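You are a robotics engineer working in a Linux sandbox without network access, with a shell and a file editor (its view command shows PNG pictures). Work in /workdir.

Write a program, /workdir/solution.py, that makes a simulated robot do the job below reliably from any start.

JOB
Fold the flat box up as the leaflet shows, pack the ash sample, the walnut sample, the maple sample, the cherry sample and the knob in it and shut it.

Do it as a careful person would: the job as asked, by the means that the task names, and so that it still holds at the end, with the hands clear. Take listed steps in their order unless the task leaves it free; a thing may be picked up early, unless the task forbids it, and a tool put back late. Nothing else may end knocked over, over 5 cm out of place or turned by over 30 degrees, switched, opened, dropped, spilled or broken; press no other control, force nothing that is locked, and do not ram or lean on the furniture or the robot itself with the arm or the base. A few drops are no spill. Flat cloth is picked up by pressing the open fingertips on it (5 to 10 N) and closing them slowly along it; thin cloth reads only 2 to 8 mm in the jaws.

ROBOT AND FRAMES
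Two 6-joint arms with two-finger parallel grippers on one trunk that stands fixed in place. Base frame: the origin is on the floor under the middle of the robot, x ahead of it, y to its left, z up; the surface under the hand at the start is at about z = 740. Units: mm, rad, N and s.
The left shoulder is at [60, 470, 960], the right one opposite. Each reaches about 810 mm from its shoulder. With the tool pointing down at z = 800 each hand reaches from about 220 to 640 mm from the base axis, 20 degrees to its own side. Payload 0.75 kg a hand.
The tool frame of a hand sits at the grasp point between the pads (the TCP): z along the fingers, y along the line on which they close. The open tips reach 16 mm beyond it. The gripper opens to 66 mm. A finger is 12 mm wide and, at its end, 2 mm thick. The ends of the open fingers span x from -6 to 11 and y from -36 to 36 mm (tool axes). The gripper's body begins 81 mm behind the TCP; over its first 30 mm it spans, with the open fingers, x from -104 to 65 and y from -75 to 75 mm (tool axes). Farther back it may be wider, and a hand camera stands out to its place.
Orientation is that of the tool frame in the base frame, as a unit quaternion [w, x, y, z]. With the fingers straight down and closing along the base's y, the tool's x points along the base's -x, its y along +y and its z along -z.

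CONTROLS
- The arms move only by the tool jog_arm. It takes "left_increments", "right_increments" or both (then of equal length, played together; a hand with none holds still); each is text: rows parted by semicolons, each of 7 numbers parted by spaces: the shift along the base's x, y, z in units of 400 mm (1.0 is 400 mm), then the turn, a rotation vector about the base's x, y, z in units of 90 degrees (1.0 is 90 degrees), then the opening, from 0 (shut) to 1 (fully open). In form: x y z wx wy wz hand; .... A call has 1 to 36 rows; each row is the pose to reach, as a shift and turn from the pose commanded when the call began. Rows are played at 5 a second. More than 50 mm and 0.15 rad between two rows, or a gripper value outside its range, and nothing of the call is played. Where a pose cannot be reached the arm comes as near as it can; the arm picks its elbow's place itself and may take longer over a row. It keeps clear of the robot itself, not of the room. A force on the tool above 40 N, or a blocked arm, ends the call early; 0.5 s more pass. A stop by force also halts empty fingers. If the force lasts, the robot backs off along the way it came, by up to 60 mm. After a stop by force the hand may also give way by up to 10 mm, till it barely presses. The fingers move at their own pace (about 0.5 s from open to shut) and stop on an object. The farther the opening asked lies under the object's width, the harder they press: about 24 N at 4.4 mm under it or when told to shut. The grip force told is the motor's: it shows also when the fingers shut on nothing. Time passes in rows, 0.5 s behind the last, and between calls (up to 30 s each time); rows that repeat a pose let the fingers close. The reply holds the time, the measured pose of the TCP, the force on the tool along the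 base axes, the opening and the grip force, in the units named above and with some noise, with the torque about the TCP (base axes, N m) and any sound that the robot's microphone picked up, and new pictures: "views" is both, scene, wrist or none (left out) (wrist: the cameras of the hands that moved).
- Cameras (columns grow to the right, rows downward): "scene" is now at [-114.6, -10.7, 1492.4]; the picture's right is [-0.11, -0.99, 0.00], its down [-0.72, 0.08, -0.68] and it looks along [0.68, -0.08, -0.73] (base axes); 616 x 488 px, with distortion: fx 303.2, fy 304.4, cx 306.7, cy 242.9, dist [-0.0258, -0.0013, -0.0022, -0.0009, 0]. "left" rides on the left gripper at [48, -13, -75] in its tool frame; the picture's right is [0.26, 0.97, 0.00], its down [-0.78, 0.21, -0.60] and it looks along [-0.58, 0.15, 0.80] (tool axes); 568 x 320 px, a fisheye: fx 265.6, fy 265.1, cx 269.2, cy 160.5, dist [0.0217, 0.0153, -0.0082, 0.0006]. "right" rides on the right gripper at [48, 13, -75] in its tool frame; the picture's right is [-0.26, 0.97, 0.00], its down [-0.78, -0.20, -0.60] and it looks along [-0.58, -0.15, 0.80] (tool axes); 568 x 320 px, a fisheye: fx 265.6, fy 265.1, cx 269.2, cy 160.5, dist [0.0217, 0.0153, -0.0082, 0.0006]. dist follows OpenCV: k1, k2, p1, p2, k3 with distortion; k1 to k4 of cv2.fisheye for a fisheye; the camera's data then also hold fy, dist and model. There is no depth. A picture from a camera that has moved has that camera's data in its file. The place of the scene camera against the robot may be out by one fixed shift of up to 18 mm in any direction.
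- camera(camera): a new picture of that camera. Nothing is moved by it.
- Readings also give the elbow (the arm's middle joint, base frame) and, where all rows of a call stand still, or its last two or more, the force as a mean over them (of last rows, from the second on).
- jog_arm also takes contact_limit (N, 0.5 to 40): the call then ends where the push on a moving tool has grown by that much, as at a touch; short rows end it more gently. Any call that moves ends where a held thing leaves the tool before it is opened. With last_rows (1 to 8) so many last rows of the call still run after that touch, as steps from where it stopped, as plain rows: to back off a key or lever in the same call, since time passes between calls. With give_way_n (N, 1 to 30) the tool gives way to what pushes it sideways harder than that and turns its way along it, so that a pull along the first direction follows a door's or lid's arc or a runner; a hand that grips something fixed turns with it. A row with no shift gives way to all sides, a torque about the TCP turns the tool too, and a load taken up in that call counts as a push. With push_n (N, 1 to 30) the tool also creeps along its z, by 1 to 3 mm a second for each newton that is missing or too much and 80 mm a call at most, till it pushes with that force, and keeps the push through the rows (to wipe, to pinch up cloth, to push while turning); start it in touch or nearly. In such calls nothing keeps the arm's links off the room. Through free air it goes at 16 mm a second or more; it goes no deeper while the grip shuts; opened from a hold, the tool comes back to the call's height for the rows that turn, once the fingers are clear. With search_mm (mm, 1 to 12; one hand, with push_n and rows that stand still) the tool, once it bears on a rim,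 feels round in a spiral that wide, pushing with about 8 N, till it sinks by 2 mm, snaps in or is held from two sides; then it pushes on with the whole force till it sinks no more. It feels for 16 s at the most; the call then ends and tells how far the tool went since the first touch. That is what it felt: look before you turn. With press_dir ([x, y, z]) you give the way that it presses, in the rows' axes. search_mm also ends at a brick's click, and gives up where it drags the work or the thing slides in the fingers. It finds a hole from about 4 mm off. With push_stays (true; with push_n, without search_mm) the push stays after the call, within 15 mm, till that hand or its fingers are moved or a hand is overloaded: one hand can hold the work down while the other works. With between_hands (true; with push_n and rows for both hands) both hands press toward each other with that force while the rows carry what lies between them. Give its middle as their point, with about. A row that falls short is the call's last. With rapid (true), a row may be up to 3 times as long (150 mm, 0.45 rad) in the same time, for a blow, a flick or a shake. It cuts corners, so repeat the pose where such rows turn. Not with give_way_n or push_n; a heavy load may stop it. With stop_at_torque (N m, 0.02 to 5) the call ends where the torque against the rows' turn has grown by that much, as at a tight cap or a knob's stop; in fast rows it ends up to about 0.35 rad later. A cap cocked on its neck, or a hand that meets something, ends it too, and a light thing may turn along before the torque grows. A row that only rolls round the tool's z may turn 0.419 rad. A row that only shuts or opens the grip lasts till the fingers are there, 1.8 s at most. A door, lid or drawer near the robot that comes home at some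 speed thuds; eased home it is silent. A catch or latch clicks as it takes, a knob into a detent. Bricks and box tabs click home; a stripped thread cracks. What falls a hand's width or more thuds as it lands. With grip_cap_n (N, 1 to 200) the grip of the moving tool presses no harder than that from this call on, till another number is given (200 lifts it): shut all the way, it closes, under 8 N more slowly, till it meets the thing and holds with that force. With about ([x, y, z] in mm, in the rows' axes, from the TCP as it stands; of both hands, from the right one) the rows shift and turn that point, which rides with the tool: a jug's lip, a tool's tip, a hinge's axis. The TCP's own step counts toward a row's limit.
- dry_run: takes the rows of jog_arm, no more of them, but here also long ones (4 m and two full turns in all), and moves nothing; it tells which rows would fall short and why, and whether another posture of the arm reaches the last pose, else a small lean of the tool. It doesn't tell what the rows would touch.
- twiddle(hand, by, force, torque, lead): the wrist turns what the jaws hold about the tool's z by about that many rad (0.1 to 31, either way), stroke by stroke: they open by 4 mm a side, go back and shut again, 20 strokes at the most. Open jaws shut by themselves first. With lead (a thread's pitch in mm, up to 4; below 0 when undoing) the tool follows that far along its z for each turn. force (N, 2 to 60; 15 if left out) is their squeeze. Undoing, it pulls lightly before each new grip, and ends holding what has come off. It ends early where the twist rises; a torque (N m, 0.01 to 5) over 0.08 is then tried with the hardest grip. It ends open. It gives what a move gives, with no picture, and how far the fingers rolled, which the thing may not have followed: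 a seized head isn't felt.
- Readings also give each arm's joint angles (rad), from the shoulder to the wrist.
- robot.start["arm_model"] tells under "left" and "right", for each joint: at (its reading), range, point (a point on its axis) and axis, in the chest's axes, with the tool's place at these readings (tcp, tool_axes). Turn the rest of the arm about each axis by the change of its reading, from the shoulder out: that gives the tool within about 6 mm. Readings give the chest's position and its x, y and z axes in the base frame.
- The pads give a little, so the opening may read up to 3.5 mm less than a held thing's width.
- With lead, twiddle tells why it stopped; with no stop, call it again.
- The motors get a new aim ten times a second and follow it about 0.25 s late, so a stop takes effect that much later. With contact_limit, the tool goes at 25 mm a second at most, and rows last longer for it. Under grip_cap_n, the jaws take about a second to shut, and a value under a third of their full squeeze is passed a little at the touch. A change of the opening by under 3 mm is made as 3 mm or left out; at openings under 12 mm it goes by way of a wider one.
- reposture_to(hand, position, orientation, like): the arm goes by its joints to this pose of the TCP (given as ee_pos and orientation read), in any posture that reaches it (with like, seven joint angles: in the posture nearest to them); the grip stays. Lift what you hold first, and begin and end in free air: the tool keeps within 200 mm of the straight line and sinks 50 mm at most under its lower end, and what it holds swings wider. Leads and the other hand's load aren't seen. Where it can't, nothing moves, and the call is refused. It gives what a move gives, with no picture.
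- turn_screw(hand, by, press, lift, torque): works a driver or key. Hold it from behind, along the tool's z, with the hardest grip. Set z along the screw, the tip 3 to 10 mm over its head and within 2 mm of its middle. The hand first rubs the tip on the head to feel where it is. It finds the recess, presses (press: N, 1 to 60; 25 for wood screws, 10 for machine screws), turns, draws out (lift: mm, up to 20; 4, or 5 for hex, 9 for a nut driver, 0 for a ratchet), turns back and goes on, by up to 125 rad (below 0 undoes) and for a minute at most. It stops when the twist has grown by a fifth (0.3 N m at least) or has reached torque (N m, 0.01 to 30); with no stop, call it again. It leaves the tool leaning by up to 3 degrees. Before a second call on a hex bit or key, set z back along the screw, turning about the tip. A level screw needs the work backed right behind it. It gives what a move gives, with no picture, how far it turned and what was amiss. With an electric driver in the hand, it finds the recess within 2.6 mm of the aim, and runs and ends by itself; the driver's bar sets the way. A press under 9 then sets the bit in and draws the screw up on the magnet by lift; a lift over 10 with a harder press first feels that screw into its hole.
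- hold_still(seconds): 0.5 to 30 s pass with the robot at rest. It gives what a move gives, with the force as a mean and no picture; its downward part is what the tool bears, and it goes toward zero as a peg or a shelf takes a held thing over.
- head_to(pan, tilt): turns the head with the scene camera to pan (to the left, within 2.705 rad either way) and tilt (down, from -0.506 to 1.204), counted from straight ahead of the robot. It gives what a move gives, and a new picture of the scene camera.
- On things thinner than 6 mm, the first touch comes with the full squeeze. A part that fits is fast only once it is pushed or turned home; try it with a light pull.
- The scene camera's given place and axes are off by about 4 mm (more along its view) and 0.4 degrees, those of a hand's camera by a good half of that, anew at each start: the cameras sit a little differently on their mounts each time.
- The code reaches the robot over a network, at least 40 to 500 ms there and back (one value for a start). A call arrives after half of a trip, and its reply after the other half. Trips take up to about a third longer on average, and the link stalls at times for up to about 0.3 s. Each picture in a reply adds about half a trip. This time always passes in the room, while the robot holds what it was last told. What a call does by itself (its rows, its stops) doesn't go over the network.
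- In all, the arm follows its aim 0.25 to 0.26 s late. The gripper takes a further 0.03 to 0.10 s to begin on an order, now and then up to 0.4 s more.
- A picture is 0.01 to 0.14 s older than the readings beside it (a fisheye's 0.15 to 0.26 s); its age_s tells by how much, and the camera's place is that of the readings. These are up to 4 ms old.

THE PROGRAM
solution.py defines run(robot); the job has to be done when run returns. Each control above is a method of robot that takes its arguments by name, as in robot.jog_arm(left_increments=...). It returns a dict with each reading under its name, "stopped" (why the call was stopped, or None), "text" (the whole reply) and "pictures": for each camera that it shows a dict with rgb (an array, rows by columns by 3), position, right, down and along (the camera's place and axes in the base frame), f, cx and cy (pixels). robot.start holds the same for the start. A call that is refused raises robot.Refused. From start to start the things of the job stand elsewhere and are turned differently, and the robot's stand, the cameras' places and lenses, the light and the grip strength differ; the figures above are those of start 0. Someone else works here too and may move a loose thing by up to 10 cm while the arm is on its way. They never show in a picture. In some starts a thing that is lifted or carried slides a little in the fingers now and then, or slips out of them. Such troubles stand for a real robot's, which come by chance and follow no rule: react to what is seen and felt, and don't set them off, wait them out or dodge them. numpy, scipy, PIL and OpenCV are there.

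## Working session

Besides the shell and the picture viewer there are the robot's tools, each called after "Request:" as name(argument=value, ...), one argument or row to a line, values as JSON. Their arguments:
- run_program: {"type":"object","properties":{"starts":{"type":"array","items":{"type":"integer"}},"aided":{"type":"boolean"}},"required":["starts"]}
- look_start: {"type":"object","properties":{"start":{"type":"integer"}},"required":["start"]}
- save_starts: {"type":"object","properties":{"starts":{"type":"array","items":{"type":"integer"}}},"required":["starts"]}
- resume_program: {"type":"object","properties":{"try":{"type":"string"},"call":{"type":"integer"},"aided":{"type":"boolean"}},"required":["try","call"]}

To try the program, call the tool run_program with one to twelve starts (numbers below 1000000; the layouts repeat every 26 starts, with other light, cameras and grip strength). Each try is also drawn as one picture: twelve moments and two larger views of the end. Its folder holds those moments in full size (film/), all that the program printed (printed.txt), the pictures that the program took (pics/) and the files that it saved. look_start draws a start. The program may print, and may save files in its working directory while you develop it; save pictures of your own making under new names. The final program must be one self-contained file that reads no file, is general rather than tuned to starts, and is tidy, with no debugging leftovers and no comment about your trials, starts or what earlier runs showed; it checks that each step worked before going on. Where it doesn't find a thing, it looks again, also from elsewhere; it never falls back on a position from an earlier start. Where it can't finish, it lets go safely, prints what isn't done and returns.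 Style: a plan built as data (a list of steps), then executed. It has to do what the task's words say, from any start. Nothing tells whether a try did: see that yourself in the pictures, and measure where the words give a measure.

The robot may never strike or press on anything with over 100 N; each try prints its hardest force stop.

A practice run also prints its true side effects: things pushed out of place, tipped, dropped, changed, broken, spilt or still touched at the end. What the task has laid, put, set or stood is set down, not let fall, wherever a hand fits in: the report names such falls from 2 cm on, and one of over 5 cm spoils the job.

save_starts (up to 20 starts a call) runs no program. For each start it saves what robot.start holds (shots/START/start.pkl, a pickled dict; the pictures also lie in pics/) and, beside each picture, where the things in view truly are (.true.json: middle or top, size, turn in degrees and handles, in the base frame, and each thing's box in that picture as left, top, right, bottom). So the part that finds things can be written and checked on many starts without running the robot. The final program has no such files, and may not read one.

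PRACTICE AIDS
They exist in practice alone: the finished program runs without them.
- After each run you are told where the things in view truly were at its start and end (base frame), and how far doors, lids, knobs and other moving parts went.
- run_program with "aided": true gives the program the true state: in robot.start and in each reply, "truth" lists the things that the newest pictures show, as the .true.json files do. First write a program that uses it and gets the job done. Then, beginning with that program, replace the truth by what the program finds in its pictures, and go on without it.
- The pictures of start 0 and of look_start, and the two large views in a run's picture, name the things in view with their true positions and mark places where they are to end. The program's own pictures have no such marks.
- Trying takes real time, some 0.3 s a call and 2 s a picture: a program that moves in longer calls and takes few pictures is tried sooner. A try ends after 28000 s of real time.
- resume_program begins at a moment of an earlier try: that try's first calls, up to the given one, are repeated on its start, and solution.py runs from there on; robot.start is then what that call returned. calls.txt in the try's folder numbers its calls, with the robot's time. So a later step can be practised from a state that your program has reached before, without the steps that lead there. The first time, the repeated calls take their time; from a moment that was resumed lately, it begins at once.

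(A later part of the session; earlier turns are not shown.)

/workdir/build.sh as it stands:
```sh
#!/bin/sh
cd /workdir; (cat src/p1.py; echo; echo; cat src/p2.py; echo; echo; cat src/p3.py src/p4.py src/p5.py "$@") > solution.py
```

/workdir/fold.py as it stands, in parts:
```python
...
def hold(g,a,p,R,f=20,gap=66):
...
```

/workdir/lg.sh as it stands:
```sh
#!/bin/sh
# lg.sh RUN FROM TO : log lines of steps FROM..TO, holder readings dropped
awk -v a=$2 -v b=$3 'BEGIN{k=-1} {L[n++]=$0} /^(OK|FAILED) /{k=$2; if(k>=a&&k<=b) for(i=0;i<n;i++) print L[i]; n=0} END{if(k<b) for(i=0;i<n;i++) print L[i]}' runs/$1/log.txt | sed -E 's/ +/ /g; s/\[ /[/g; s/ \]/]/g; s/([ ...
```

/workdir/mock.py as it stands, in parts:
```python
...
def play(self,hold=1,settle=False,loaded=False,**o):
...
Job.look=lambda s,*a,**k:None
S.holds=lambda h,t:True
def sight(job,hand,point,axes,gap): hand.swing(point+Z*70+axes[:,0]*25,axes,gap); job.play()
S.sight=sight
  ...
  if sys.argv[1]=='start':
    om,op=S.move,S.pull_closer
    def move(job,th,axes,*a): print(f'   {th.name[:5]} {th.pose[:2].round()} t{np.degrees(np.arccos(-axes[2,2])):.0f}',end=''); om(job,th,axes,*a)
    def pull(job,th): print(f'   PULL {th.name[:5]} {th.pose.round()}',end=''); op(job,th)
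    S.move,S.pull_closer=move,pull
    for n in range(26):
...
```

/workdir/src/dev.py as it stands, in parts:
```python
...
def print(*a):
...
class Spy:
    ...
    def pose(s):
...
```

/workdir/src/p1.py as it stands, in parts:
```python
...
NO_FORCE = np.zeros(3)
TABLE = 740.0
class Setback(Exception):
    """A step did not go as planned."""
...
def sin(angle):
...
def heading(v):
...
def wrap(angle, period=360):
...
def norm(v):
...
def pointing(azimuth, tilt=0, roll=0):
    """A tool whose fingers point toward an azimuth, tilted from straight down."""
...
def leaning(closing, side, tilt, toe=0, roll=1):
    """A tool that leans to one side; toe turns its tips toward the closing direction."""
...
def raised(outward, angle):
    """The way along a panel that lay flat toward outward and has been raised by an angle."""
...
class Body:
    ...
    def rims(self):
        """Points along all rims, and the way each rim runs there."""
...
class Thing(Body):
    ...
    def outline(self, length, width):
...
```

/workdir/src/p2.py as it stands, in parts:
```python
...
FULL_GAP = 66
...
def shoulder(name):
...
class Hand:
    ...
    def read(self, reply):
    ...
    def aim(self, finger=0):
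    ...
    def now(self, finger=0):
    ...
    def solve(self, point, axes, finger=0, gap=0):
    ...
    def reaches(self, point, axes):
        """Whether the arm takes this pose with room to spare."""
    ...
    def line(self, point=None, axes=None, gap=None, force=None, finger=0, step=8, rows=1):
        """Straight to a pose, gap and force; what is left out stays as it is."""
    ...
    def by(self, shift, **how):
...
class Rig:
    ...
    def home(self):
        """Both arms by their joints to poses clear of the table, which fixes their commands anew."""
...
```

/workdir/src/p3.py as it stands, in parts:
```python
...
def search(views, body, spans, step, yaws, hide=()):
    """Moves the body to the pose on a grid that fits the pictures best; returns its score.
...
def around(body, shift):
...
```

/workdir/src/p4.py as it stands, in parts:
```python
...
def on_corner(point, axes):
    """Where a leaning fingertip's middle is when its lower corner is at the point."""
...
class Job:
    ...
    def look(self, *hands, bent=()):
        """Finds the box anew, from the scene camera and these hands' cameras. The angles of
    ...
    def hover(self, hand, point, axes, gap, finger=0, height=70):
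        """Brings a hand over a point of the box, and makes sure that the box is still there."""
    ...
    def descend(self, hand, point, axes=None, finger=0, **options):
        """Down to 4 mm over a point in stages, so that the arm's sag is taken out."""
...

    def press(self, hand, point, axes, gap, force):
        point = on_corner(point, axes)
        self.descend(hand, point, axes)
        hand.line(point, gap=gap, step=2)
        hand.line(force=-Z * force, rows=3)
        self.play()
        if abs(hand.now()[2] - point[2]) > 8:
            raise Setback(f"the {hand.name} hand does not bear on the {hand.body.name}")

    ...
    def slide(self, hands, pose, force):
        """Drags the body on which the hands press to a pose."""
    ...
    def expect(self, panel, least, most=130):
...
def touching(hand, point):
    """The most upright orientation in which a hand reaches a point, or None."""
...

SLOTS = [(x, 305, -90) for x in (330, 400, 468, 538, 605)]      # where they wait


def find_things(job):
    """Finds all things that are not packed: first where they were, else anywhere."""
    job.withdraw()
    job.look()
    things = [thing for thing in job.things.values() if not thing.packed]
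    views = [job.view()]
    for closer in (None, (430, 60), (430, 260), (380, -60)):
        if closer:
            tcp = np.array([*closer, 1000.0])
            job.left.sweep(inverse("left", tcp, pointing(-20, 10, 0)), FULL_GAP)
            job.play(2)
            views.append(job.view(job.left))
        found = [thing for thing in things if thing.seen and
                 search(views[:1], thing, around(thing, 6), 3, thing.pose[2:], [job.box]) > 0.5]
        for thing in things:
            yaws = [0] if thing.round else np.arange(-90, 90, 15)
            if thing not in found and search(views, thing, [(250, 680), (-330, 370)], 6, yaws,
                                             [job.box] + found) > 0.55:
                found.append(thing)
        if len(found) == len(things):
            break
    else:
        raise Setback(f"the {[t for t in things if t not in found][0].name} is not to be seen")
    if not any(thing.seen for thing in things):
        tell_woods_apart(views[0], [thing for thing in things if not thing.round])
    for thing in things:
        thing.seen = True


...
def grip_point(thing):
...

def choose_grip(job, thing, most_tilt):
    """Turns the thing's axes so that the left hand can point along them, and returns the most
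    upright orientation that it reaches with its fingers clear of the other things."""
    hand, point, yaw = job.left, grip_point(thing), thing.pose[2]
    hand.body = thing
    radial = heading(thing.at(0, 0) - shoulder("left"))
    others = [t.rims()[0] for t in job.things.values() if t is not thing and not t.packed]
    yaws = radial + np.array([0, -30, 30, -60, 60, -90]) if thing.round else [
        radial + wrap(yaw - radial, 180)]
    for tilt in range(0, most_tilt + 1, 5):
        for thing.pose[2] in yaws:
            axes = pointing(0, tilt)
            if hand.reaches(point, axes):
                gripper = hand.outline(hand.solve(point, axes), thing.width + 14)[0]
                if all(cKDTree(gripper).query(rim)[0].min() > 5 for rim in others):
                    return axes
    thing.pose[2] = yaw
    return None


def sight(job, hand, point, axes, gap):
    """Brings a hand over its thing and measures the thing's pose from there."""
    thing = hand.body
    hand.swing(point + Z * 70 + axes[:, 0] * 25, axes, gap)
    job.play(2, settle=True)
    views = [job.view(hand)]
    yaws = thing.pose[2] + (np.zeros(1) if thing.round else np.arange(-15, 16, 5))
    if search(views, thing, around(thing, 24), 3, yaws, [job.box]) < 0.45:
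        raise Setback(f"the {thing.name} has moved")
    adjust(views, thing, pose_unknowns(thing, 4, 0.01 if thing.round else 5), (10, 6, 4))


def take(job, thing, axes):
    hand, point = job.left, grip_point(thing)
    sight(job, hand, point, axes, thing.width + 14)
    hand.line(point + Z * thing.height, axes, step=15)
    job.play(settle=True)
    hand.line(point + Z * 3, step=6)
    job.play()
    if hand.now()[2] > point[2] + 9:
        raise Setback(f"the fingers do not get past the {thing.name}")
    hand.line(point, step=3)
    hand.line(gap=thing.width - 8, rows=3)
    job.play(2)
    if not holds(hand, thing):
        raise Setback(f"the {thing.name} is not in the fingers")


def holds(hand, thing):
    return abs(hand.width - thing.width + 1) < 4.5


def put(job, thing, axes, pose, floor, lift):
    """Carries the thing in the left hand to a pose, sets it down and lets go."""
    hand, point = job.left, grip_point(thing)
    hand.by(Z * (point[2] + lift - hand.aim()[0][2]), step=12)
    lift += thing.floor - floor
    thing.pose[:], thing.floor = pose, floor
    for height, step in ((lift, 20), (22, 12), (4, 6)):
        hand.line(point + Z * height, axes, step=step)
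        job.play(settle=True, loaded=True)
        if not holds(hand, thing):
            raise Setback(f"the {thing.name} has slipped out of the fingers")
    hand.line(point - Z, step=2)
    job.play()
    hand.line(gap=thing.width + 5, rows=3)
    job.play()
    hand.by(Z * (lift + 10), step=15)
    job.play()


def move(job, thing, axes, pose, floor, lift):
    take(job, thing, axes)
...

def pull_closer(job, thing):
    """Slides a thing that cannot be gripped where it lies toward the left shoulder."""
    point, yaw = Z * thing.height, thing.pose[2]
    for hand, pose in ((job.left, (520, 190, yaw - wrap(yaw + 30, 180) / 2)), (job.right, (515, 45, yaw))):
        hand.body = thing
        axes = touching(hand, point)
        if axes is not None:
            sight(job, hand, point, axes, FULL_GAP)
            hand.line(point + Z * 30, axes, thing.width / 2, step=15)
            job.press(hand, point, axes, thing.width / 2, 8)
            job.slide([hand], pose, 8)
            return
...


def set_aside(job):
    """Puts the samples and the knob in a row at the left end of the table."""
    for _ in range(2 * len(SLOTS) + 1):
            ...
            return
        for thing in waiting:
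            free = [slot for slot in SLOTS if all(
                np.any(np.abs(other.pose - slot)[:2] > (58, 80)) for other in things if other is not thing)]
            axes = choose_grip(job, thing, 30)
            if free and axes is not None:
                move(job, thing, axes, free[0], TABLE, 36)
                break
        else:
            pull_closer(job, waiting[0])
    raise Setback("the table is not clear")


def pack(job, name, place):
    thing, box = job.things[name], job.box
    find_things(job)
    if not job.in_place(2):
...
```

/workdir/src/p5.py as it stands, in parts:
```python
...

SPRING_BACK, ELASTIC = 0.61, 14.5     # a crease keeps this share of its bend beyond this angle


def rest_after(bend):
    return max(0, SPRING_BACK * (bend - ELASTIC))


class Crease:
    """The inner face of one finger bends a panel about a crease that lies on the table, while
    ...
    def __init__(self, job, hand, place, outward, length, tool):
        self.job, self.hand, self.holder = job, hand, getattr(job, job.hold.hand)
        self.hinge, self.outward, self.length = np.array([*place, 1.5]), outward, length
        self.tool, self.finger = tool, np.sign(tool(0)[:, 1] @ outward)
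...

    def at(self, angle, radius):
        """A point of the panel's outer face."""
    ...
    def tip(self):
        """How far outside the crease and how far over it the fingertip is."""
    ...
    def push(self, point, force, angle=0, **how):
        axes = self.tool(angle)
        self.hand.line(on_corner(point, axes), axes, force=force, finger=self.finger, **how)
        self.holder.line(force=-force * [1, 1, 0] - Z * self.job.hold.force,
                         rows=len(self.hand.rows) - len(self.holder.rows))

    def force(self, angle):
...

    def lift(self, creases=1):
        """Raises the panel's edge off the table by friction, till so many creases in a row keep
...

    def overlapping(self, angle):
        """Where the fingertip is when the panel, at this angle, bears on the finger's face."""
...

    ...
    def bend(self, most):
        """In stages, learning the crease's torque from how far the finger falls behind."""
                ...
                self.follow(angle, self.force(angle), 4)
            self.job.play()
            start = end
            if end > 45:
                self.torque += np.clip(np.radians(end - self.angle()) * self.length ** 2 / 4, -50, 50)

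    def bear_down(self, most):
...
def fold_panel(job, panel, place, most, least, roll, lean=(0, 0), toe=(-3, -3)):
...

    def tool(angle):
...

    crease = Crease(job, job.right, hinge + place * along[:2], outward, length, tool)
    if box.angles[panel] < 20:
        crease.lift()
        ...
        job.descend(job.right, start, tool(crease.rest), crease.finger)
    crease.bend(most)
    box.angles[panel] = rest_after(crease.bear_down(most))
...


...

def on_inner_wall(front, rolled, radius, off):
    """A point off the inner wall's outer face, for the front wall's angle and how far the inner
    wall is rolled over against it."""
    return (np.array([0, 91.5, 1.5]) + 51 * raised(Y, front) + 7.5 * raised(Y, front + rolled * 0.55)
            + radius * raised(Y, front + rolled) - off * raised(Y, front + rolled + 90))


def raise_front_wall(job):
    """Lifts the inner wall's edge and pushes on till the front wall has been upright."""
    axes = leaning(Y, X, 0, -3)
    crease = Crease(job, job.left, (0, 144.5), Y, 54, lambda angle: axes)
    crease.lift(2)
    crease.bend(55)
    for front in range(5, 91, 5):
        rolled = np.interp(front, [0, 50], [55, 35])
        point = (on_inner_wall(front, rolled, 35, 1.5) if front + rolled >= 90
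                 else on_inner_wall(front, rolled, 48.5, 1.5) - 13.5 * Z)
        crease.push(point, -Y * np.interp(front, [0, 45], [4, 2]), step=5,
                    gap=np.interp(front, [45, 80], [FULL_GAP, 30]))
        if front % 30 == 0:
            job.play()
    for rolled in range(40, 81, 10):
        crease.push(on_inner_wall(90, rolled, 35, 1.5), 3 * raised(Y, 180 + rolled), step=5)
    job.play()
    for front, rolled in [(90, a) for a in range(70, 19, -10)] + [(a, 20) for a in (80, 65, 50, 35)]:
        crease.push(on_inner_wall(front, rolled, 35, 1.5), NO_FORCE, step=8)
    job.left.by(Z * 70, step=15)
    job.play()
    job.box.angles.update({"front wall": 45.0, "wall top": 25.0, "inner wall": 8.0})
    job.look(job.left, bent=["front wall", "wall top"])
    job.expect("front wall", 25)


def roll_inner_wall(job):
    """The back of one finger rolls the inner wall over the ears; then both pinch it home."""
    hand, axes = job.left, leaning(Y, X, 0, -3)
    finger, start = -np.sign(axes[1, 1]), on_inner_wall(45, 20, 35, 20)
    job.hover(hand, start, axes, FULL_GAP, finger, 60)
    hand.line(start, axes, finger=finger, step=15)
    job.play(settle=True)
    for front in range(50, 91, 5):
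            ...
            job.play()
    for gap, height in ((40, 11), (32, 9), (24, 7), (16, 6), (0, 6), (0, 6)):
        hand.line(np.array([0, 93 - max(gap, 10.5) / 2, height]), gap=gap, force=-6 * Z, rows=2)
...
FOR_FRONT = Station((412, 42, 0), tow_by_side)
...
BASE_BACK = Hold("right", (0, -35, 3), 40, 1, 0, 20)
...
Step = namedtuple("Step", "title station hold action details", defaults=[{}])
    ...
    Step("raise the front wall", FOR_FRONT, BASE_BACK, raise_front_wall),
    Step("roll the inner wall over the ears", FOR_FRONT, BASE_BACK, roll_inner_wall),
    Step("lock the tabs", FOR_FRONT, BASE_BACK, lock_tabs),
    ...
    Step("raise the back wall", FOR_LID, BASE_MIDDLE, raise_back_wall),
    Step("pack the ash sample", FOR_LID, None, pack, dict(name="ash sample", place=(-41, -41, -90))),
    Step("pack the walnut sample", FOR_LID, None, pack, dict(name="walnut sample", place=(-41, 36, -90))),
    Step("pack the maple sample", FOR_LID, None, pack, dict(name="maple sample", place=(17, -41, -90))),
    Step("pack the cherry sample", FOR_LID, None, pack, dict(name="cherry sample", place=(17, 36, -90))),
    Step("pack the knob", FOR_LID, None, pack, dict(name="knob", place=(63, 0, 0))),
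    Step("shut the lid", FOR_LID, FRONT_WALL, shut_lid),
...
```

```bash
cd /workdir && ./build.sh && timeout 500 python3 mock.py start 2>&1 | grep -v drag | cut -c1-210
```

```text
   cherr [423. 172.] t0   ash s [352.  46.] t0   knob [562. 181.] t0   walnu [488.  50.] t5   PULL maple [623.  78.  -3.]   maple [520. 190.] t0
0 swing-box=71.39(inner wall) swing-z=73.92 swing-thing=55.92(0) room=232.33 -x=-671.48 elbow=0.7 wrist=0.38 -lift=-1.14
   cherr [393. 185.] t0   ash s [346.  66.] t0   walnu [445.  63.] t0   knob [558. 172.] t0   maple [600.  85.] t25
1 swing-box=74.0(inner wall) swing-z=64.32 swing-thing=46.32(0) room=244.92 -x=-663.77 elbow=0.73 wrist=0.54 -lift=-1.13
   cherr [403. 141.] t0   ash s [310.  25.] t0   walnu [407.  33.] t0   knob [543. 102.] t5   PULL maple [550.  11.  12.]   maple [520. 190.] t0
2 swing-box=72.8(inner wall) swing-z=75.8 swing-thing=57.39(1) room=208.21 -x=-636.32 elbow=0.63 wrist=0.54 -lift=-1.14
   cherr [439. 189.] t0   ash s [341.  65.] t0   walnu [474.  66.] t0   knob [536. 127.] t0   maple [572.  39.] t25
3 swing-box=61.32(inner wall) swing-z=64.32 swing-thing=46.32(0) room=239.53 -x=-638.77 elbow=0.64 wrist=0.54 -lift=-1.13
   cherr [352. 131.] t0   ash s [303.  40.] t0   knob [544. 158.] t0   walnu [502.  39.] t15   PULL maple [534. -44.  13.]   maple [520. 190.] t0
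4 swing-box=66.24(front wall) swing-z=69.24 swing-thing=51.24(0) room=210.48 -x=-648.68 elbow=0.75 wrist=0.43 -lift=-1.12
   cherr [414. 144.] t0   ash s [309.   2.] t0   walnu [409.  50.] t0   knob [558. 159.] t0   maple [551.  -8.] t30
5 swing-box=59.0(inner wall) swing-z=62.0 swing-thing=44.0(0) room=174.25 -x=-663.16 elbow=0.64 wrist=0.54 -lift=-1.14
   cherr [360. 154.] t0   ash s [326.  55.] t0   knob [524. 143.] t0   walnu [449.  28.] t0   PULL maple [595.  63.  33.]   maple [520. 190.] t0
6 swing-box=74.0(inner wall) swing-z=75.8 swing-thing=57.8(0) room=214.76 -x=-651.84 elbow=0.63 wrist=0.54 -lift=-1.15
   cherr [380. 211.] t0   ash s [307. 120.] t0   walnu [440. 120.] t0   knob [553. 140.] t5   maple [543.  63.] t15
7 swing-box=66.24(far front ear) swing-z=69.24 swing-thing=51.24(0) room=291.1 -x=-648.34 elbow=0.75 wrist=0.54 -lift=-1.1
   cherr [416. 185.] t0   ash s [301.  11.] t0   walnu [440.  32.] t0   knob [579. 131.] t10   maple [582.  37.] t30
8 swing-box=74.0(wall top) swing-z=62.0 swing-thing=44.0(0) room=189.51 -x=-665.26 elbow=0.72 wrist=0.54 -lift=-1.11
   walnu [398.  72.] t0   knob [545. 160.] t0   ash s [323. -44.] t0   cherr [496.  56.] t5   maple [594.  54.] t30
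9 swing-box=69.7(far tab) swing-z=62.0 swing-thing=44.0(0) room=140.41 -x=-649.82 elbow=0.69 wrist=0.54 -lift=-1.12
   cherr [338. 142.] t0   ash s [361.  59.] t0   knob [513. 137.] t0   walnu [455.  60.] t0   maple [547.  54.] t25
10 swing-box=61.32(front wall) swing-z=64.32 swing-thing=46.32(0) room=243.9 -x=-629.62 elbow=0.8 wrist=0.54 -lift=-1.1
   cherr [357. 139.] t0   ash s [344.  25.] t0   walnu [473.  40.] t5   knob [569. 122.] t10   PULL maple [582.  18. -23.]   maple [520. 190.] t0
11 swing-box=71.39(front wall) swing-z=73.0 swing-thing=54.79(1) room=197.33 -x=-654.76 elbow=0.63 wrist=0.3 -lift=-1.15
   ash s [332.  71.] t0   cherr [443. 161.] t0   walnu [492.  65.] t5   knob [601. 134.] t15   PULL maple [575. -30.   0.]   maple [520. 190.] t0
12 swing-box=64.93(front wall) swing-z=67.93 swing-thing=49.93(0) room=253.72 -x=-677.66 elbow=0.74 wrist=0.24 -lift=-1.13
   cherr [389. 181.] t0   walnu [407.  69.] t0   ash s [346. -19.] t0   knob [485.  59.] t0   PULL maple [581.  42.  37.]   maple [520. 190.] t0
13 swing-box=72.8(near tab) swing-z=75.8 swing-thing=57.8(0) room=167.81 -x=-637.49 elbow=0.54 wrist=0.54 -lift=-1.14
   ash s [380.  96.] t0   cherr [457. 169.] t0   walnu [485.  74.] t0   knob [580. 175.] t5   PULL maple [638.  95.  -8.]   maple [520. 190.] t0
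14 swing-box=74.0(near side) swing-z=73.0 swing-thing=55.0(0) room=269.88 -x=-681.96 elbow=0.73 wrist=0.29 -lift=-1.12
   ash s [305.  69.] t0   cherr [440. 164.] t0   knob [541. 160.] t0   walnu [470.  56.] t0   PULL maple [572.  -7.   2.]   maple [520. 190.] t0
15 swing-box=68.22(front wall) swing-z=71.22 swing-thing=53.22(0) room=251.42 -x=-645.69 elbow=0.72 wrist=0.37 -lift=-1.12
   ash s [326. 105.] t0   cherr [420. 154.] t0   walnu [449.  56.] t0   knob [573. 163.] t5   maple [565.  71.] t30
16 swing-box=68.34(far tab) swing-z=62.0 swing-thing=44.0(0) room=252.33 -x=-669.74 elbow=0.75 wrist=0.45 -lift=-1.14
   ash s [325.  96.] t0   cherr [439. 155.] t0   walnu [454.  72.] t0   knob [561.  77.] t15   PULL maple [580. -14.  -2.]   maple [520. 190.] t0
17 swing-box=66.53(far side) swing-z=69.53 swing-thing=51.53(0) room=260.87 -x=-635.6 elbow=0.74 wrist=0.29 -lift=-1.13
   cherr [453. 178.] t0   ash s [361.  77.] t0   walnu [504.  67.] t5   knob [599. 180.] t10   PULL maple [622.  73.  11.]   maple [520. 190.] t0
18 swing-box=71.39(front wall) swing-z=73.0 swing-thing=54.79(1) room=251.93 -x=-686.89 elbow=0.71 wrist=0.41 -lift=-1.12
   cherr [319.  51.] t0   ash s [307. -45.] t0   knob [576. 156.] t5   PULL walnu [453.  15.  28.]   walnu [520. 190.] t0   PULL maple [571.  35.  39.]   maple [520. 190.] t0
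19 swing-box=72.8(inner wall) swing-z=75.8 swing-thing=57.39(1) room=139.72 -x=-672.55 elbow=0.65 wrist=0.54 -lift=-1.12
   cherr [418. 181.] t0   ash s [339.  47.] t0   walnu [509.  77.] t5   knob [570. 158.] t5   PULL maple [607.  37.  23.]   maple [520. 190.] t0
20 swing-box=71.39(inner wall) swing-z=72.1 swing-thing=54.1(0) room=232.98 -x=-666.49 elbow=0.71 wrist=0.46 -lift=-1.14
   cherr [415. 126.] t0   ash s [331.  35.] t0   walnu [426.  51.] t0   knob [515. 127.] t0   PULL maple [598.  55.  16.]   maple [520. 190.] t0
21 swing-box=71.85(inner wall) swing-z=74.85 swing-thing=56.85(0) room=215.97 -x=-650.63 elbow=0.69 wrist=0.53 -lift=-1.14
   cherr [382. 179.] t0   ash s [349.  65.] t0   walnu [451.  62.] t0   knob [551. 164.] t0   maple [578.  46.] t25
22 swing-box=61.32(inner wall) swing-z=64.32 swing-thing=46.32(0) room=244.54 -x=-656.19 elbow=0.73 wrist=0.54 -lift=-1.14
   cherr [461. 177.] t0   ash s [406.  60.] t0   knob [568. 146.] t5   walnu [510.  64.] t5   PULL maple [611.  61.   3.]   maple [520. 190.] t0
23 swing-box=70.92(inner wall) swing-z=73.92 swing-thing=55.92(0) room=234.26 -x=-663.98 elbow=0.63 wrist=0.42 -lift=-1.15
   cherr [390. 139.] t0   ash s [342.  50.] t0   walnu [476.  36.] t5   maple [596.  90.] t25   knob [559.  10.] t30
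24 swing-box=64.0(inner wall) swing-z=64.32 swing-thing=42.32(1) room=227.74 -x=-644.45 elbow=0.65 wrist=0.54 -lift=-1.15
   ash s [324.  85.] t0   cherr [436. 165.] t0   walnu [437.  77.] t0   knob [512. 120.] t0   maple [585.  81.] t25
25 swing-box=61.32(inner wall) swing-z=64.32 swing-thing=46.32(0) room=261.17 -x=-646.29 elbow=0.77 wrist=0.54 -lift=-1.12
```

```bash
cd /workdir && ls runs/050_start12/pics/*.png | sed -n 24,50p | tr '\n' ' '; ls runs/050_start12/film | tr '\n' ' '; sed -n 128,136p runs/050_start12/calls.txt | cut -c1-200; cat mont.py
```

```text
runs/050_start12/pics/058_left.png runs/050_start12/pics/060_left.png runs/050_start12/pics/063_left.png runs/050_start12/pics/068_scene.png runs/050_start12/pics/069_scene.png runs/050_start12/pics/070_scene.png runs/050_start12/pics/073_left.png runs/050_start12/pics/086_scene.png runs/050_start12/pics/087_scene.png runs/050_start12/pics/089_left.png runs/050_start12/pics/102_scene.png runs/050_start12/pics/103_scene.png runs/050_start12/pics/105_left.png runs/050_start12/pics/118_scene.png runs/050_start12/pics/119_scene.png runs/050_start12/pics/121_left.png runs/050_start12/pics/134_scene.png runs/050_start12/pics/135_scene.png runs/050_start12/pics/137_left.png runs/050_start12/pics/149_scene.png runs/050_start12/pics/150_scene.png runs/050_start12/pics/152_left.png runs/050_start12/pics/164_scene.png runs/050_start12/pics/165_scene.png runs/050_start12/pics/167_left.png runs/050_start12/pics/179_scene.png runs/050_start12/pics/180_scene.png 00_0s.png 01_45s.png 02_99s.png 03_141s.png 04_193s.png 05_246s.png 06_328s.png 07_374s.png 08_427s.png 09_455s.png 10_483s.png 11_536s.png 128 252.8 s jog_arm
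129 254.0 s jog_arm
130 255.9 s jog_arm
131 262.0 s jog_arm
132 263.2 s jog_arm
133 264.4 s jog_arm
134 265.7 s jog_arm
135 266.9 s jog_arm
136 269.2 s jog_arm
import cv2,glob,sys,numpy as np
# mont.py out cols scale files...   (wrist pictures are turned upright)
out,cols,sc=sys.argv[1],int(sys.argv[2]),float(sys.argv[3]); ims=[]
for f in sys.argv[4:]:
    im=cv2.imread(f)
    if f.endswith(('left.png','right.png')): im=im[::-1,::-1].copy()
    elif im.shape[0]==488: im=cv2.resize(im[150:390,95:521],(568,320),interpolation=cv2.INTER_CUBIC)
    im=(255*np.clip(im/np.percentile(im,97),0,1)**0.7).astype(np.uint8)
    im=cv2.resize(im,None,fx=sc,fy=sc,interpolation=cv2.INTER_CUBIC if sc>1 else cv2.INTER_AREA); cv2.putText(im,f.split('/')[-1][:-4],(5,18),0,.55,(0,0,255),2); ims.append(im)
while len(ims)%cols: ims.append(ims[0]*0)
cv2.imwrite(out,np.vstack([np.hstack(ims[i:i+cols]) for i in range(0,len(ims),cols)]))
```

```bash
cd /workdir && P=runs/050_start12/pics; python3 mont.py /tmp/m.png 2 1 $P/134_scene.png $P/137_left.png $P/150_scene.png $P/152_left.png
```

```text
(no output)
```

View /tmp/m.png

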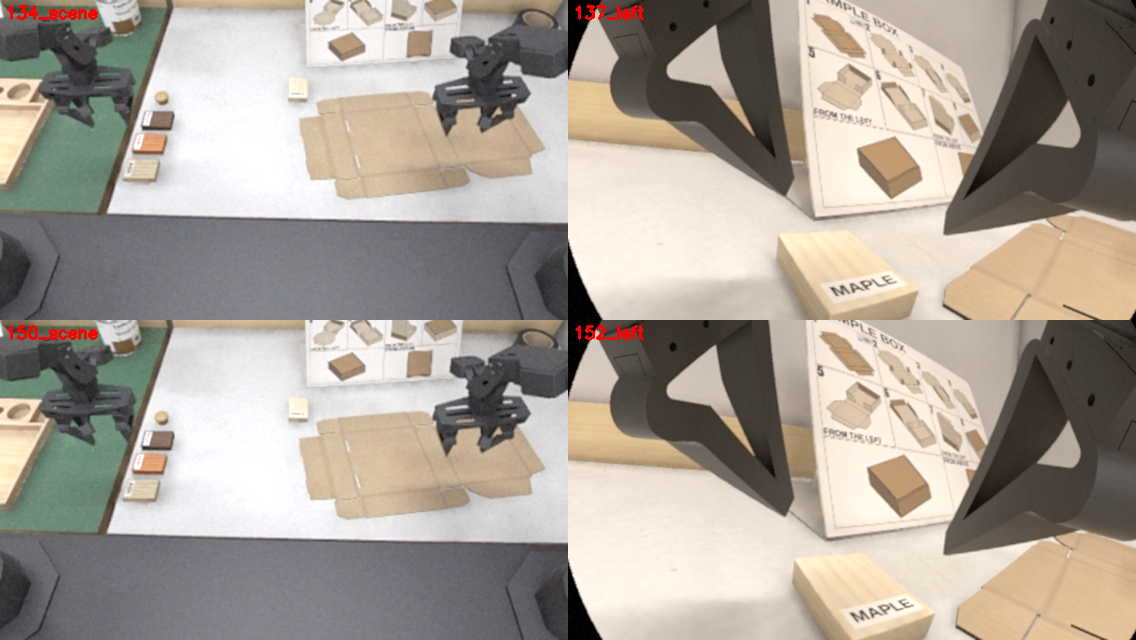

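```bash
cd /workdir && for s in 14 18 0 3 8; do echo == $s; ./lg.sh 050_start$s 1 1 | grep -B2 -A1 -E "g2[345] *$" | head -14;  ./lg.sh 050_start$s 1 1 | grep -vE "^ [0-9]" | head; done
```

```text
== 14
 111 l[-402.1 328 164.9] d[0.5 -1.9 5.1] g66 
 114 l[-22.9 11.6 63.3] d[-4.6 0 -12.2] g66 
 116 l[-0.5 3.8 27.8] d[-0.5 3.8 -5.5] g24 
 117 l[1.7 4 24.2] d[1.7 4 -1] g24 
 118 l[2.7 2.4 21.8] d[2.7 2.4 0.6] g24 
 119 l[1.2 1.8 21.6] d[-1.5 -0.6 0.3] g24 
 120 l[4.9 0.6 95.5] d[3.7 -1.3 4.3] g24 
 121 l[-397.3 329.9 167.4] d[5.4 -0 7.5] g66 
 put68 ash sample w47.1 err[-4 -1.7 0 0 0]
 sight101 knob [581.7 180.3 -28.5] before[3 5.3 0 3 0] after[-4.4 2.6 0 3 0] fit[28]/[0]
OK 1 clear a place to fold call 137 t 289.0 cpu 9 
== 18
 119 r[-21.7 -189.5 158.3] d[1 0.5 1] g66 
 122 l[-18.8 15.8 72.6] d[-3.2 -0.4 -4.4] g66 
 124 l[-4.5 1.2 26.1] d[-4.5 1.2 -6.7] g24 
 125 l[-2.1 -1.1 24] d[-2.1 -1.1 -0.9] g24 
 126 l[-0.5 -1.4 21] d[-0.5 -1.4 0.1] g24 
 127 l[3.7 5.4 20.9] d[4.2 6.7 0] g24 
 128 l[1.7 5.4 20.8] d[2.2 6.7 -0] g24 
 129 l[1.4 5 20.7] d[1.8 6.3 -0.1] g24 
 130 l[-3.1 -5.7 21] d[-2.6 -4.3 0.1] g24 
 131 l[-3.1 -5.6 21] d[-2.6 -4.2 0.1] g24 
 132 l[2.8 -6.7 95.3] d[5.9 -1.1 4.5] g24 
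 133 l[-392.6 359.6 168.5] d[5.9 3.1 8.4] g66 
 put78 ash sample w46.7 err[0.3 -3.9 0 0 0]
 put106 knob w32.3 err[-0.7 6.1 0 3 0]
clear a place to fold: the left hand cannot reach [624 72 773]
OK 1 clear a place to fold call 149 t 288.1 cpu 10 
== 0
 103 l[-292 492.3 162] d[0.9 -3.5 3.6] g66 
 106 l[-22.6 9.6 69.1] d[-4.5 -3 -7.1] g66 
 108 l[-1.1 6.2 23.4] d[-1.1 6.2 -9.6] g24 
 109 l[3.8 4 27] d[3.8 4 1.9] g24 
 110 l[-0.3 0.9 19.9] d[-0.3 0.9 -1.1] g24 
 111 l[-5 1.1 19.8] d[-4.7 0.2 -1.2] g24 
 112 l[-3.2 3.7 20.6] d[-2.8 2.8 -0.5] g24 
 113 l[4.2 3.4 25.6] d[4.5 2.5 4.5] g24 
 114 l[4.5 1 25.9] d[4.8 0.1 4.9] g24 
 115 l[2.3 0.1 25.2] d[2.7 -0.8 4.2] g24 
 116 l[3.1 -0.1 93.5] d[0.8 -0.2 2.4] g24 
 117 l[-291.5 493.3 164.3] d[1.4 -2.4 6] g66 
 put60 cherry sample w47.0 err[1.3 -4.2 0 0 0]
OK 1 clear a place to fold call 133 t 276.6 cpu 10 
== 3
 put74 ash sample w46.9 err[-3.6 -3.7 0 0 0]
clear a place to fold: the fingers do not get past the maple sample
 put130 maple sample w46.9 err[-2.6 -3.7 0 0 0]
OK 1 clear a place to fold call 133 t 273.1 cpu 9 
== 8
 101 l[88.5 553.4 168.4] d[2.5 -2.8 6.4] g66 
 104 l[-21.8 8.7 71] d[-1.3 -0.6 -6.1] g66 
 106 l[-3.1 2.5 25.3] d[-3.1 2.5 -7.6] g24 
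 107 l[-0.1 1.7 23.9] d[-0.1 1.7 -0.9] g24 
 108 l[2.2 1.4 23] d[2.2 1.4 2.1] g24 
 109 l[1.7 6.1 23.2] d[-0.5 4.7 2.4] g24 
 110 l[2.9 6.8 24] d[0.7 5.4 3.1] g24 
 111 l[4.5 6.1 24.7] d[2.3 4.6 3.8] g24 
 112 l[5.5 0.6 25.8] d[3.3 -0.8 5] g24 
 113 l[6.6 0.5 26.8] d[4.5 -0.9 6] g24 
 114 l[7.3 0.8 92.9] d[0.7 0.3 2.1] g24 
 115 l[85.5 556.2 167.9] d[-0.3 -0.2 5.8] g66 
 put86 walnut sample w47.0 err[3.6 -4.5 0 0 0]
OK 1 clear a place to fold call 131 t 244.8 cpu 9 
```

```bash
cd /workdir && cp -r src /tmp/src_050 && python3 - <<'EOF'
import re
def sub(path, old, new):
    s=open(path).read(); assert s.count(old)==1,(path,old[:60],s.count(old)); open(path,'w').write(s.replace(old,new))
def between(path, a, b, new):
    s=open(path).read(); i=s.index(a); j=s.index(b,i); open(path,'w').write(s[:i]+new+s[j:])
P4,P5='src/p4.py','src/p5.py'
# ---- Job helpers
sub(P4,'''    def press(self, hand, point, axes, gap, force):''','''    def steady(self, hand, **options):
        """Plays a hand's rows, which end in free air, and corrects it till it rests on its aim."""
        self.play(settle=True, **options)
        for _ in range(3):
            if 1.8 < norm(hand.now() - hand.aim()[0]) < 9:
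                hand.line()
                self.play(settle=True, **options)

    def push(self, hand, point, force, **how):
        """Queues a move with a force, against which the other hand braces the box."""
        holder = getattr(self, self.hold.hand)
        hand.line(point, force=force, **how)
        holder.line(force=-force * [1, 1, 0] - Z * self.hold.force,
                    rows=len(hand.rows) - len(holder.rows))

    def press(self, hand, point, axes, gap, force):''')
sub(P4,"(330, 400, 468, 538, 605)","(325, 397, 469, 541, 613)")
sub(P4,'''        found = [thing for thing in things if thing.seen and
                 search(views[:1], thing, around(thing, 6), 3, thing.pose[2:], [job.box]) > 0.5]
''','''        found = [thing for thing in things if thing.seen and still_there(job, views[0], thing)]
''')
sub(P4,'''def find_things(job):''','''def still_there(job, view, thing):
    known = thing.pose.copy()
    score = search([view], thing, around(thing, 6), 3, known[2:], [job.box])
    thing.pose[:] = known
    return score > 0.5


def find_things(job):''')
between(P4,'def choose_grip(','def sight(','''def choose_grip(job, thing, most_tilt):
    """Turns the thing's axes so that the left hand can point along them, and returns the most
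    upright orientation that it reaches with its fingers clear of everything else."""
    hand, point, yaw = job.left, grip_point(thing), thing.pose[2]
    hand.body = thing
    radial = heading(thing.at(0, 0) - shoulder("left"))
    others = np.vstack([body.rims()[0] for body in (job.box, *job.things.values())
                        if body is not thing])
    yaws = radial + np.array([0, -30, 30, -60, 60, -90]) if thing.round else [
        radial + wrap(yaw - radial, 180)]
    for tilt in range(0, most_tilt + 1, 5):
        for thing.pose[2] in yaws:
            axes = pointing(0, tilt)
            if hand.reaches(point, axes):
                gripper = hand.outline(hand.solve(point, axes), thing.width + 18)[0]
                if cKDTree(gripper).query(others)[0].min() > 3:
                    return axes
    thing.pose[2] = yaw
    return None


''')
between(P4,'def take(','def set_aside(','''def take(job, thing, axes):
    """Grips a thing with the left hand; returns where on it the fingertips have come to be."""
    hand, point = job.left, grip_point(thing)
    sight(job, hand, point, axes, thing.width + 18)
    hand.line(point + Z * thing.height, axes, step=15)
    job.steady(hand)
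    hand.line(point + Z * 3, step=6)
    job.play()
    if hand.now()[2] > point[2] + 9:
        raise Setback(f"the fingers do not get past the {thing.name}")
    hand.line(point, step=3)
    hand.line(gap=thing.width - 8, rows=3)
    job.play(2)
    check_grip(hand, thing)
    return hand.now() * [1, 0, 1]


def holds(hand, thing):
    return abs(hand.width - thing.width + 1) < 4.5


def check_grip(hand, thing):
    if not holds(hand, thing):
        raise Setback(f"the {thing.name} is not in the fingers")


def put(job, thing, grip, axes, pose, floor, lift):
    """Carries the thing in the left hand to a pose, lowers it till it bears, and lets go."""
    hand = job.left
    hand.by(Z * (grip[2] + lift - hand.aim()[0][2]), step=12)
    lift += thing.floor - floor
    thing.pose[:], thing.floor = pose, floor
    hand.line(grip + Z * lift, axes, step=20)
    job.play(settle=True, loaded=True)
    for height in [h for h in (42, 24) if h < lift]:
        check_grip(hand, thing)
        hand.line(grip + Z * height, step=9)
        job.steady(hand, loaded=True)
        if hand.now()[2] > grip[2] + height + 6:
            raise Setback(f"something is in the way of the {thing.name}")
    for height in (12, 4, -1):
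        check_grip(hand, thing)
        if hand.now()[2] < hand.aim()[0][2] + 5:
            hand.line(grip + Z * height, step=4)
            job.play(loaded=True)
    hand.line(np.r_[hand.aim()[0][:2], hand.now()[2]], gap=thing.width + 5, rows=3)
    job.play()
    hand.by(Z * (lift + 10), step=15)
    job.play()


def move(job, thing, axes, pose, floor, lift):
    """Moves a thing to a pose; after a setback it goes back to where it lay."""
    grip = take(job, thing, axes)
    origin = thing.pose.copy()
    try:
        put(job, thing, grip, axes, pose, floor, lift)
    except Setback:
        if holds(job.left, thing):
            job.left.rows, job.left.q = [], job.left.measured
            put(job, thing, grip, axes, origin, TABLE, lift)
        thing.floor = TABLE
        raise


def pull(job, hand, thing, pose):
    """Slides a thing that cannot be gripped where it lies."""
    hand.body, point = thing, Z * thing.height
    for measured in (False, True):
        axes = touching(hand, point)
        if axes is None:
            raise Setback(f"the {thing.name} is out of reach")
        if not measured:
            sight(job, hand, point, axes, FULL_GAP)
    hand.line(point + Z * 30, axes, thing.width / 2, step=15)
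    job.press(hand, point, axes, thing.width / 2, 10)
    job.slide([hand], pose, 10)


def free_slots(job, thing):
    others = [other for other in job.things.values() if other is not thing]
    return [slot for slot in SLOTS
            if all(np.any(np.abs(other.pose - slot)[:2] > (58, 80)) for other in others)]


''')
between(P4,'''        for thing in waiting:
            free =''','def pack(','''        for thing in waiting:
            free, axes = free_slots(job, thing), choose_grip(job, thing, 30)
            if free and axes is not None:
                move(job, thing, axes, free[0], TABLE, 36)
                break
        else:
            _, y, yaw = waiting[0].pose
            if y < 0:
                pull(job, job.right, waiting[0], (505, 40, yaw - wrap(yaw, 180)))
            else:
                pull(job, job.left, waiting[0], (520, 190, yaw - wrap(yaw + 30, 180) / 2))
    raise Setback("the table is not clear")


''')
sub(P4,'''        pull_closer(job, thing)
        raise Setback(f"the {name} could not be gripped where it lay")''','''        x, y, _ = min(free_slots(job, thing) or SLOTS, key=lambda slot: abs(slot[0] - thing.pose[0]))
        pull(job, job.left, thing, (x, y, thing.pose[2] - wrap(thing.pose[2] + 90, 180) / 2))
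        raise Setback(f"the {name} could not be gripped where it lay")''')
# ---- Crease
sub(P5,"        self.job, self.hand, self.holder = job, hand, getattr(job, job.hold.hand)\n","        self.job, self.hand = job, hand\n")
sub(P5,'''        self.hand.line(on_corner(point, axes), axes, force=force, finger=self.finger, **how)
        self.holder.line(force=-force * [1, 1, 0] - Z * self.job.hold.force,
                         rows=len(self.hand.rows) - len(self.holder.rows))
''','''        self.job.push(self.hand, on_corner(point, axes), force, axes=axes, finger=self.finger, **how)

    def slipped(self):
        """Whether the finger has run on ahead, with no card to stop it."""
        return (self.hand.aim()[0] - self.hand.now()) @ self.outward > 14
''')
between(P5,'    def lift(self','    def overlapping(','''    def engage(self, rest, creases=1):
        """Brings the finger down outside the panel, which rests at an angle."""
        self.rest = rest if rest >= 20 else 0
        start = self.overlapping(rest) + self.outward * 14 if self.rest else self.at(0, self.length + 6)
        axes = self.tool(self.rest)
        self.job.hover(self.hand, on_corner(start, axes), axes, FULL_GAP, self.finger, 45)
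        self.job.descend(self.hand, on_corner(start, axes), axes, self.finger)
        if not self.rest:
            self.lift(creases)

    def lift(self, creases):
        """Raises the panel's edge off the table by friction, till so many creases in a row keep
        enough of the bend for the finger to get under it."""
        for self.squeeze in (7.5, 9, 8, 10):
            first, most = self.rest, 0
            under = Z * self.length * sin(first)
            self.push(self.at(0, self.length + 6), -4 * Z, step=2)
            self.push(self.at(0, self.length), -self.outward * (self.squeeze + 3) - 3 * Z, step=2)
            self.job.play(2)
            out, up = self.tip()
            if abs(out - self.length) > 10:
                raise Setback("the finger does not meet the edge of the card")
            if not first:
                self.hinge += self.outward * np.clip(out + 0.7 - self.length, -2, 2) + Z * (up + 1.5) / 2
            for stage in np.reshape([1, 2, 3, 4.5, 6, 8, 10, 12, 14, *range(17, 69, 3)], (-1, 3)):
                for angle in first + stage:
                    self.push(self.at(angle, self.length - 0.7) - under, self.force(angle), step=3)
                self.job.play()
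                if self.slipped():
                    break
                most = heading(self.tip() + [0, 1.5 + under[2]])
                self.rest = max(self.rest, rest_after(most - (creases - 1) * 20))
                if self.rest > 11:
                    break
            self.push(self.at(most, self.length + 15) + Z * 5, NO_FORCE, step=4)
            for angle in np.linspace(most, 0, 5)[1:]:
                self.push(self.at(angle, self.length + 15) + Z * 3, NO_FORCE, step=6)
            self.job.play()
            if self.rest > 11:
                return
        if self.rest < 6:
            raise Setback("the edge of the card slips off the finger")

''')
sub(P5,'''            self.job.play()
            start = end
''','''            self.job.play()
            if start == self.rest and self.slipped():
                raise Setback("the finger has not got under the card")
            start = end
''')
between(P5,'    if box.angles[panel] < 20:','    crease.bend(most)','''    job.look(bent=[panel])
    crease.engage(box.angles[panel])
''')
between(P5,'def on_inner_wall(','    for gap, height in ((40, 11)','''def on_inner_wall(front, rolled, radius, off):
    """A point off the inner wall's outer face, for the front wall's angle and how far the inner
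    wall is rolled over against it."""
    return (np.array([0, 91.5, 1.5]) + 51 * raised(Y, front) + 7.5 * raised(Y, front + min(rolled * 0.78, 97))
            + radius * raised(Y, front + rolled) - off * raised(Y, front + rolled + 90))


def behind_inner_wall(front, rolled, radius):
    """Where the tip of an upright finger is that pushes the inner wall, radius from its crease."""
    if front + rolled >= 90:
        return on_inner_wall(front, rolled, radius, 1.5)
    return on_inner_wall(front, rolled, 48.5, 1.5) - Z * (48.5 - radius)


def look_at_front(job, *hands):
    """The front wall's angle, and how far the inner wall is rolled over against it."""
    angles = job.box.angles
    job.look(*hands, bent=["front wall", "wall top"])
    return angles["front wall"], angles["wall top"] + angles["inner wall"]


def raise_front_wall(job):
    """Lifts the inner wall's edge and pushes on till the front wall has been upright."""
    front, rolled = look_at_front(job)
    if front > 35:
        return
    crease = Crease(job, job.left, (0, 144.5), Y, 54, lambda angle: UPRIGHT)
    crease.engage(min(front + rolled, 45), creases=2)
    crease.bend(55)
    for front in range(5, 91, 5):
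        crease.push(behind_inner_wall(front, np.interp(front, [0, 50], [55, 38]), 35),
                    -Y * np.interp(front, [0, 45], [4, 2]), step=5,
                    gap=np.interp(front, [45, 80], [FULL_GAP, 30]))
        if front % 30 == 0:
            job.play()
    for front in (80, 65, 50, 35):
        crease.push(behind_inner_wall(front, 20, 35), NO_FORCE, step=8)
    job.left.by(Z * 70, step=15)
    job.play()
    job.box.angles.update({"front wall": 47.0, "wall top": 14.0, "inner wall": 10.0})
    look_at_front(job, job.left)
    job.expect("front wall", 35)


def crease_wall_top(job):
    """Two creases lie close together at the top, and the outer one has to give first. Only a
    push close to them favours it."""
    hand, finger = job.left, np.sign(UPRIGHT[1, 1])
    front, rest = look_at_front(job)
    start = behind_inner_wall(front, rest, 13) + Y * 16
    job.hover(hand, start, UPRIGHT, FULL_GAP, finger)
    hand.line(start, UPRIGHT, finger=finger, step=12)
    job.steady(hand)
    for angle in np.linspace(front, 90, 10):
        job.push(hand, behind_inner_wall(angle, np.interp(angle, [front, 70], [rest, rest + 15]), 13),
                 -Y * np.interp(angle, [front, 70], [1, 4]), finger=finger, step=5)
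    job.play()
    for rolled in np.linspace(rest + 20, 125, 10):
        inward, down = [np.interp(rolled, [45, 105], span) for span in ((9, 2), (9, 14))]
        job.push(hand, behind_inner_wall(90, rolled, 13), -Y * inward - Z * down, gap=50,
                 finger=finger, rows=2)
    job.play(2)
    pressed = hand.now(finger)
    for front, rolled in [(90, a) for a in (110, 90, 70, 55)] + [(a, 50) for a in (75, 60, 45, 35)]:
        job.push(hand, behind_inner_wall(front, rolled, 13), hand.force * 0.5 * (front > 60),
                 finger=finger, step=5)
    hand.by(Z * 70, step=15)
    job.play()
    if not 38 < pressed[2] < 53:
        raise Setback("the top of the front wall has not given")
    job.box.angles.update({"front wall": 47.0, "wall top": 50.0, "inner wall": 12.0})
    look_at_front(job, hand)
    job.expect("wall top", 38)


def roll_inner_wall(job):
    """The back of one finger rolls the inner wall over the ears; then both pinch it home."""
    hand, finger = job.left, -np.sign(UPRIGHT[1, 1])
    front, rest = look_at_front(job)
    start = on_inner_wall(front, rest, 35, 18)
    job.hover(hand, start, UPRIGHT, FULL_GAP, finger, 50)
    hand.line(start, UPRIGHT, finger=finger, step=15)
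    job.play(settle=True)
    for angle in np.linspace(front, 90, 10):
        hand.line(on_inner_wall(angle, rest + 12, 35, 3.5), force=-2 * Y, finger=finger, step=5)
    job.play()
    for rolled in np.linspace(rest + 18, 150, 14):
        hand.line(on_inner_wall(90, rolled, np.interp(rolled, [100, 150], [35, 45]), 1.5), gap=50,
                  force=-4 * Z, finger=finger, step=4)
    job.play()
''')
sub(P5,'''def rest_after(bend):''','''UPRIGHT = leaning(Y, X, 0, -3)        # the left hand at the front wall


def rest_after(bend):''')
s=open(P5).read().replace("beyond this angle\n\n\nUPRIGHT","beyond this angle\nUPRIGHT"); open(P5,'w').write(s)
sub(P5,'''    Step("roll the inner wall over the ears"''','''    Step("crease the top of the front wall", FOR_FRONT, BASE_BACK, crease_wall_top),
    Step("roll the inner wall over the ears"''')
for a,b in (("(-41, -41, -90)","(-42, -45, -90)"),("(-41, 36, -90)","(42, -45, -90)"),("(17, -41, -90)","(-42, 35, -90)"),("(17, 36, -90)","(42, 35, -90)"),("(63, 0, 0)","(0, -5, 0)")): sub(P5,a,b)
sub('mock.py',"om,op=S.move,S.pull_closer","om,op=S.move,S.pull")
sub('mock.py',"def pull(job,th): print(f'   PULL {th.name[:5]} {th.pose.round()}',end=''); op(job,th)","def pull(job,h,th,p): print(f'   PULL{h.name[0]} {th.name[:5]} {th.pose.round()}',end=''); op(job,h,th,p)")
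sub('mock.py',"S.move,S.pull_closer=move,pull","S.move,S.pull=move,pull")
sub('mock.py',"S.holds=lambda h,t:True","S.holds=lambda h,t:True\nJob.expect=lambda *a:None")
EOF
./build.sh && timeout 500 python3 mock.py start 2>&1 | grep -E "PULL|SETB|Error|line" | sed -E 's/.*(PULL.*)/\1/' | cut -c1-150; python3 mock.py fold 0 0 0 | cut -c1-220
```

```text
PULLl maple [623.  78.  -3.]   maple [520. 190.] t0
PULLl maple [550.  11.  12.]   maple [520. 190.] t0
PULLr maple [534. -44.  13.]4 SETBACK the right hand cannot reach [524. -16. 760.]
PULLl maple [595.  63.  33.]   maple [520. 190.] t0
PULLl maple [582.  18. -23.]   maple [520. 190.] t0
PULLr maple [575. -30.   0.]   maple [505.  40.] t15
PULLl maple [581.  42.  37.]   maple [520. 190.] t0
PULLl maple [638.  95.  -8.]   maple [520. 190.] t0
PULLr maple [572.  -7.   2.]   maple [505.  40.] t15
PULLr maple [580. -14.  -2.]   maple [505.  40.] t15
PULLl maple [622.  73.  11.]   maple [520. 190.] t0
PULLl maple [571.  35.  39.]   maple [520. 190.] t0
PULLl maple [607.  37.  23.]   maple [520. 190.] t0
PULLl maple [598.  55.  16.]   maple [520. 190.] t0
PULLl maple [611.  61.   3.]   maple [520. 190.] t0
fold the near side     230 swing-box=41.9(near side) swing-z=44.9 swing-thing=109.06(0) room=26.08 -x=-556.07 elbow=0.94 wrist=0.44 -lift=-1.08
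fold the near back ear 253 swing-box=42.22(near side) swing-z=92.81 swing-thing=284.4(0) room=29.45 -x=-446.94 elbow=1.6 wrist=0.54 -lift=-0.55
fold the far side      337 swing-box=28.56(near side) swing-z=45.21 swing-thing=109.33(0) room=24.62 -x=-584.66 elbow=0.9 wrist=0.54 -lift=-1.08
fold the far back ear  361 swing-box=38.06(far side) swing-z=90.46 swing-thing=318.68(0) room=37.19 -x=-612.43 elbow=1.21 wrist=0.88 -lift=-0.81
fold the far front ear 419 swing-box=39.86(far back ear) swing-z=69.79 swing-thing=98.49(0) room=55.78 -x=-653.68 elbow=0.71 wrist=0.54 -lift=-1.04
fold the near front ea 442 swing-box=41.27(near side) swing-z=90.14 swing-thing=103.58(0) room=51.43 -x=-556.5 elbow=1.25 wrist=0.52 -lift=-0.69
raise the front wall   490 swing-box=19.76(near front ear) swing-z=44.9 swing-thing=26.9(0) room=61.8 -x=-518.5 elbow=1.3 wrist=0.57 -lift=-0.85
crease the top of the  511 swing-box=34.91(near tab) swing-z=125.4 swing-thing=107.4(0) room=31.66 -x=-518.5 elbow=1.3 wrist=0.57 -lift=-0.85
roll the inner wall ov 539 swing-box=31.48(near tab) swing-z=126.23 swing-thing=108.23(0) room=45.41 -x=-519.41 elbow=1.4 wrist=0.89 -lift=-0.76
lock the tabs          550 swing-box=22.31(inner wall) swing-z=77.1 swing-thing=98.44(0) room=53.54 -x=-520.93 elbow=1.39 wrist=1.05 -lift=-0.67
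fold the far wing      632 swing-box=39.38(near side) swing-z=45.21 swing-thing=95.46(0) room=22.66 -x=-608.13 elbow=0.81 wrist=0.56 -lift=-1.08
fold the near wing     703 swing-box=31.09(far wing) swing-z=44.9 swing-thing=112.56(0) room=17.45 -x=-569.94 elbow=0.89 wrist=0.4 -lift=-1.12
fold the flap          771 swing-box=41.9(flap) swing-z=44.9 swing-thing=112.5(0) room=46.34 -x=-533.12 elbow=0.89 wrist=0.59 -lift=-1.12
lift the lid           811 swing-box=20.26(flap) swing-z=60.24 swing-thing=80.14(0) room=52.3 -x=-519.55 elbow=0.93 wrist=0.61 -lift=-0.99
raise the back wall    832 swing-box=67.82(flap) swing-z=59.86 swing-thing=518.95(0) room=24.62 -x=-490.82 elbow=1.37 wrist=0.71 -lift=-0.66
pack the ash sample    867 swing-box=35.85(near wing) swing-z=77.0 swing-thing=59.0(0) room=224.56 -x=-493.87 elbow=1.32 wrist=0.67 -lift=-0.79
pack the walnut sample 896 swing-box=50.83(near side) swing-z=77.0 swing-thing=55.0(1) room=224.56 -x=-538.21 elbow=0.89 wrist=0.81 -lift=-1.0
pack the maple sample  925 swing-box=53.14(far side) swing-z=77.0 swing-thing=55.0(1) room=235.34 -x=-572.99 elbow=0.78 wrist=0.83 -lift=-1.07
pack the cherry sample 953 swing-box=46.79(wall top) swing-z=77.0 swing-thing=59.0(0) room=304.55 -x=-535.81 elbow=1.29 wrist=0.54 -lift=-0.81
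pack the knob          981 swing-box=48.65(wall top) swing-z=82.0 swing-thing=60.0(1) room=298.95 -x=-572.06 elbow=1.28 wrist=1.0 -lift=-0.8
shut the lid           1040 swing-box=-1.34(flap) swing-z=91.41 swing-thing=70.41(0) room=61.16 -x=-524.89 elbow=0.83 wrist=0.65 -lift=-1.08
```

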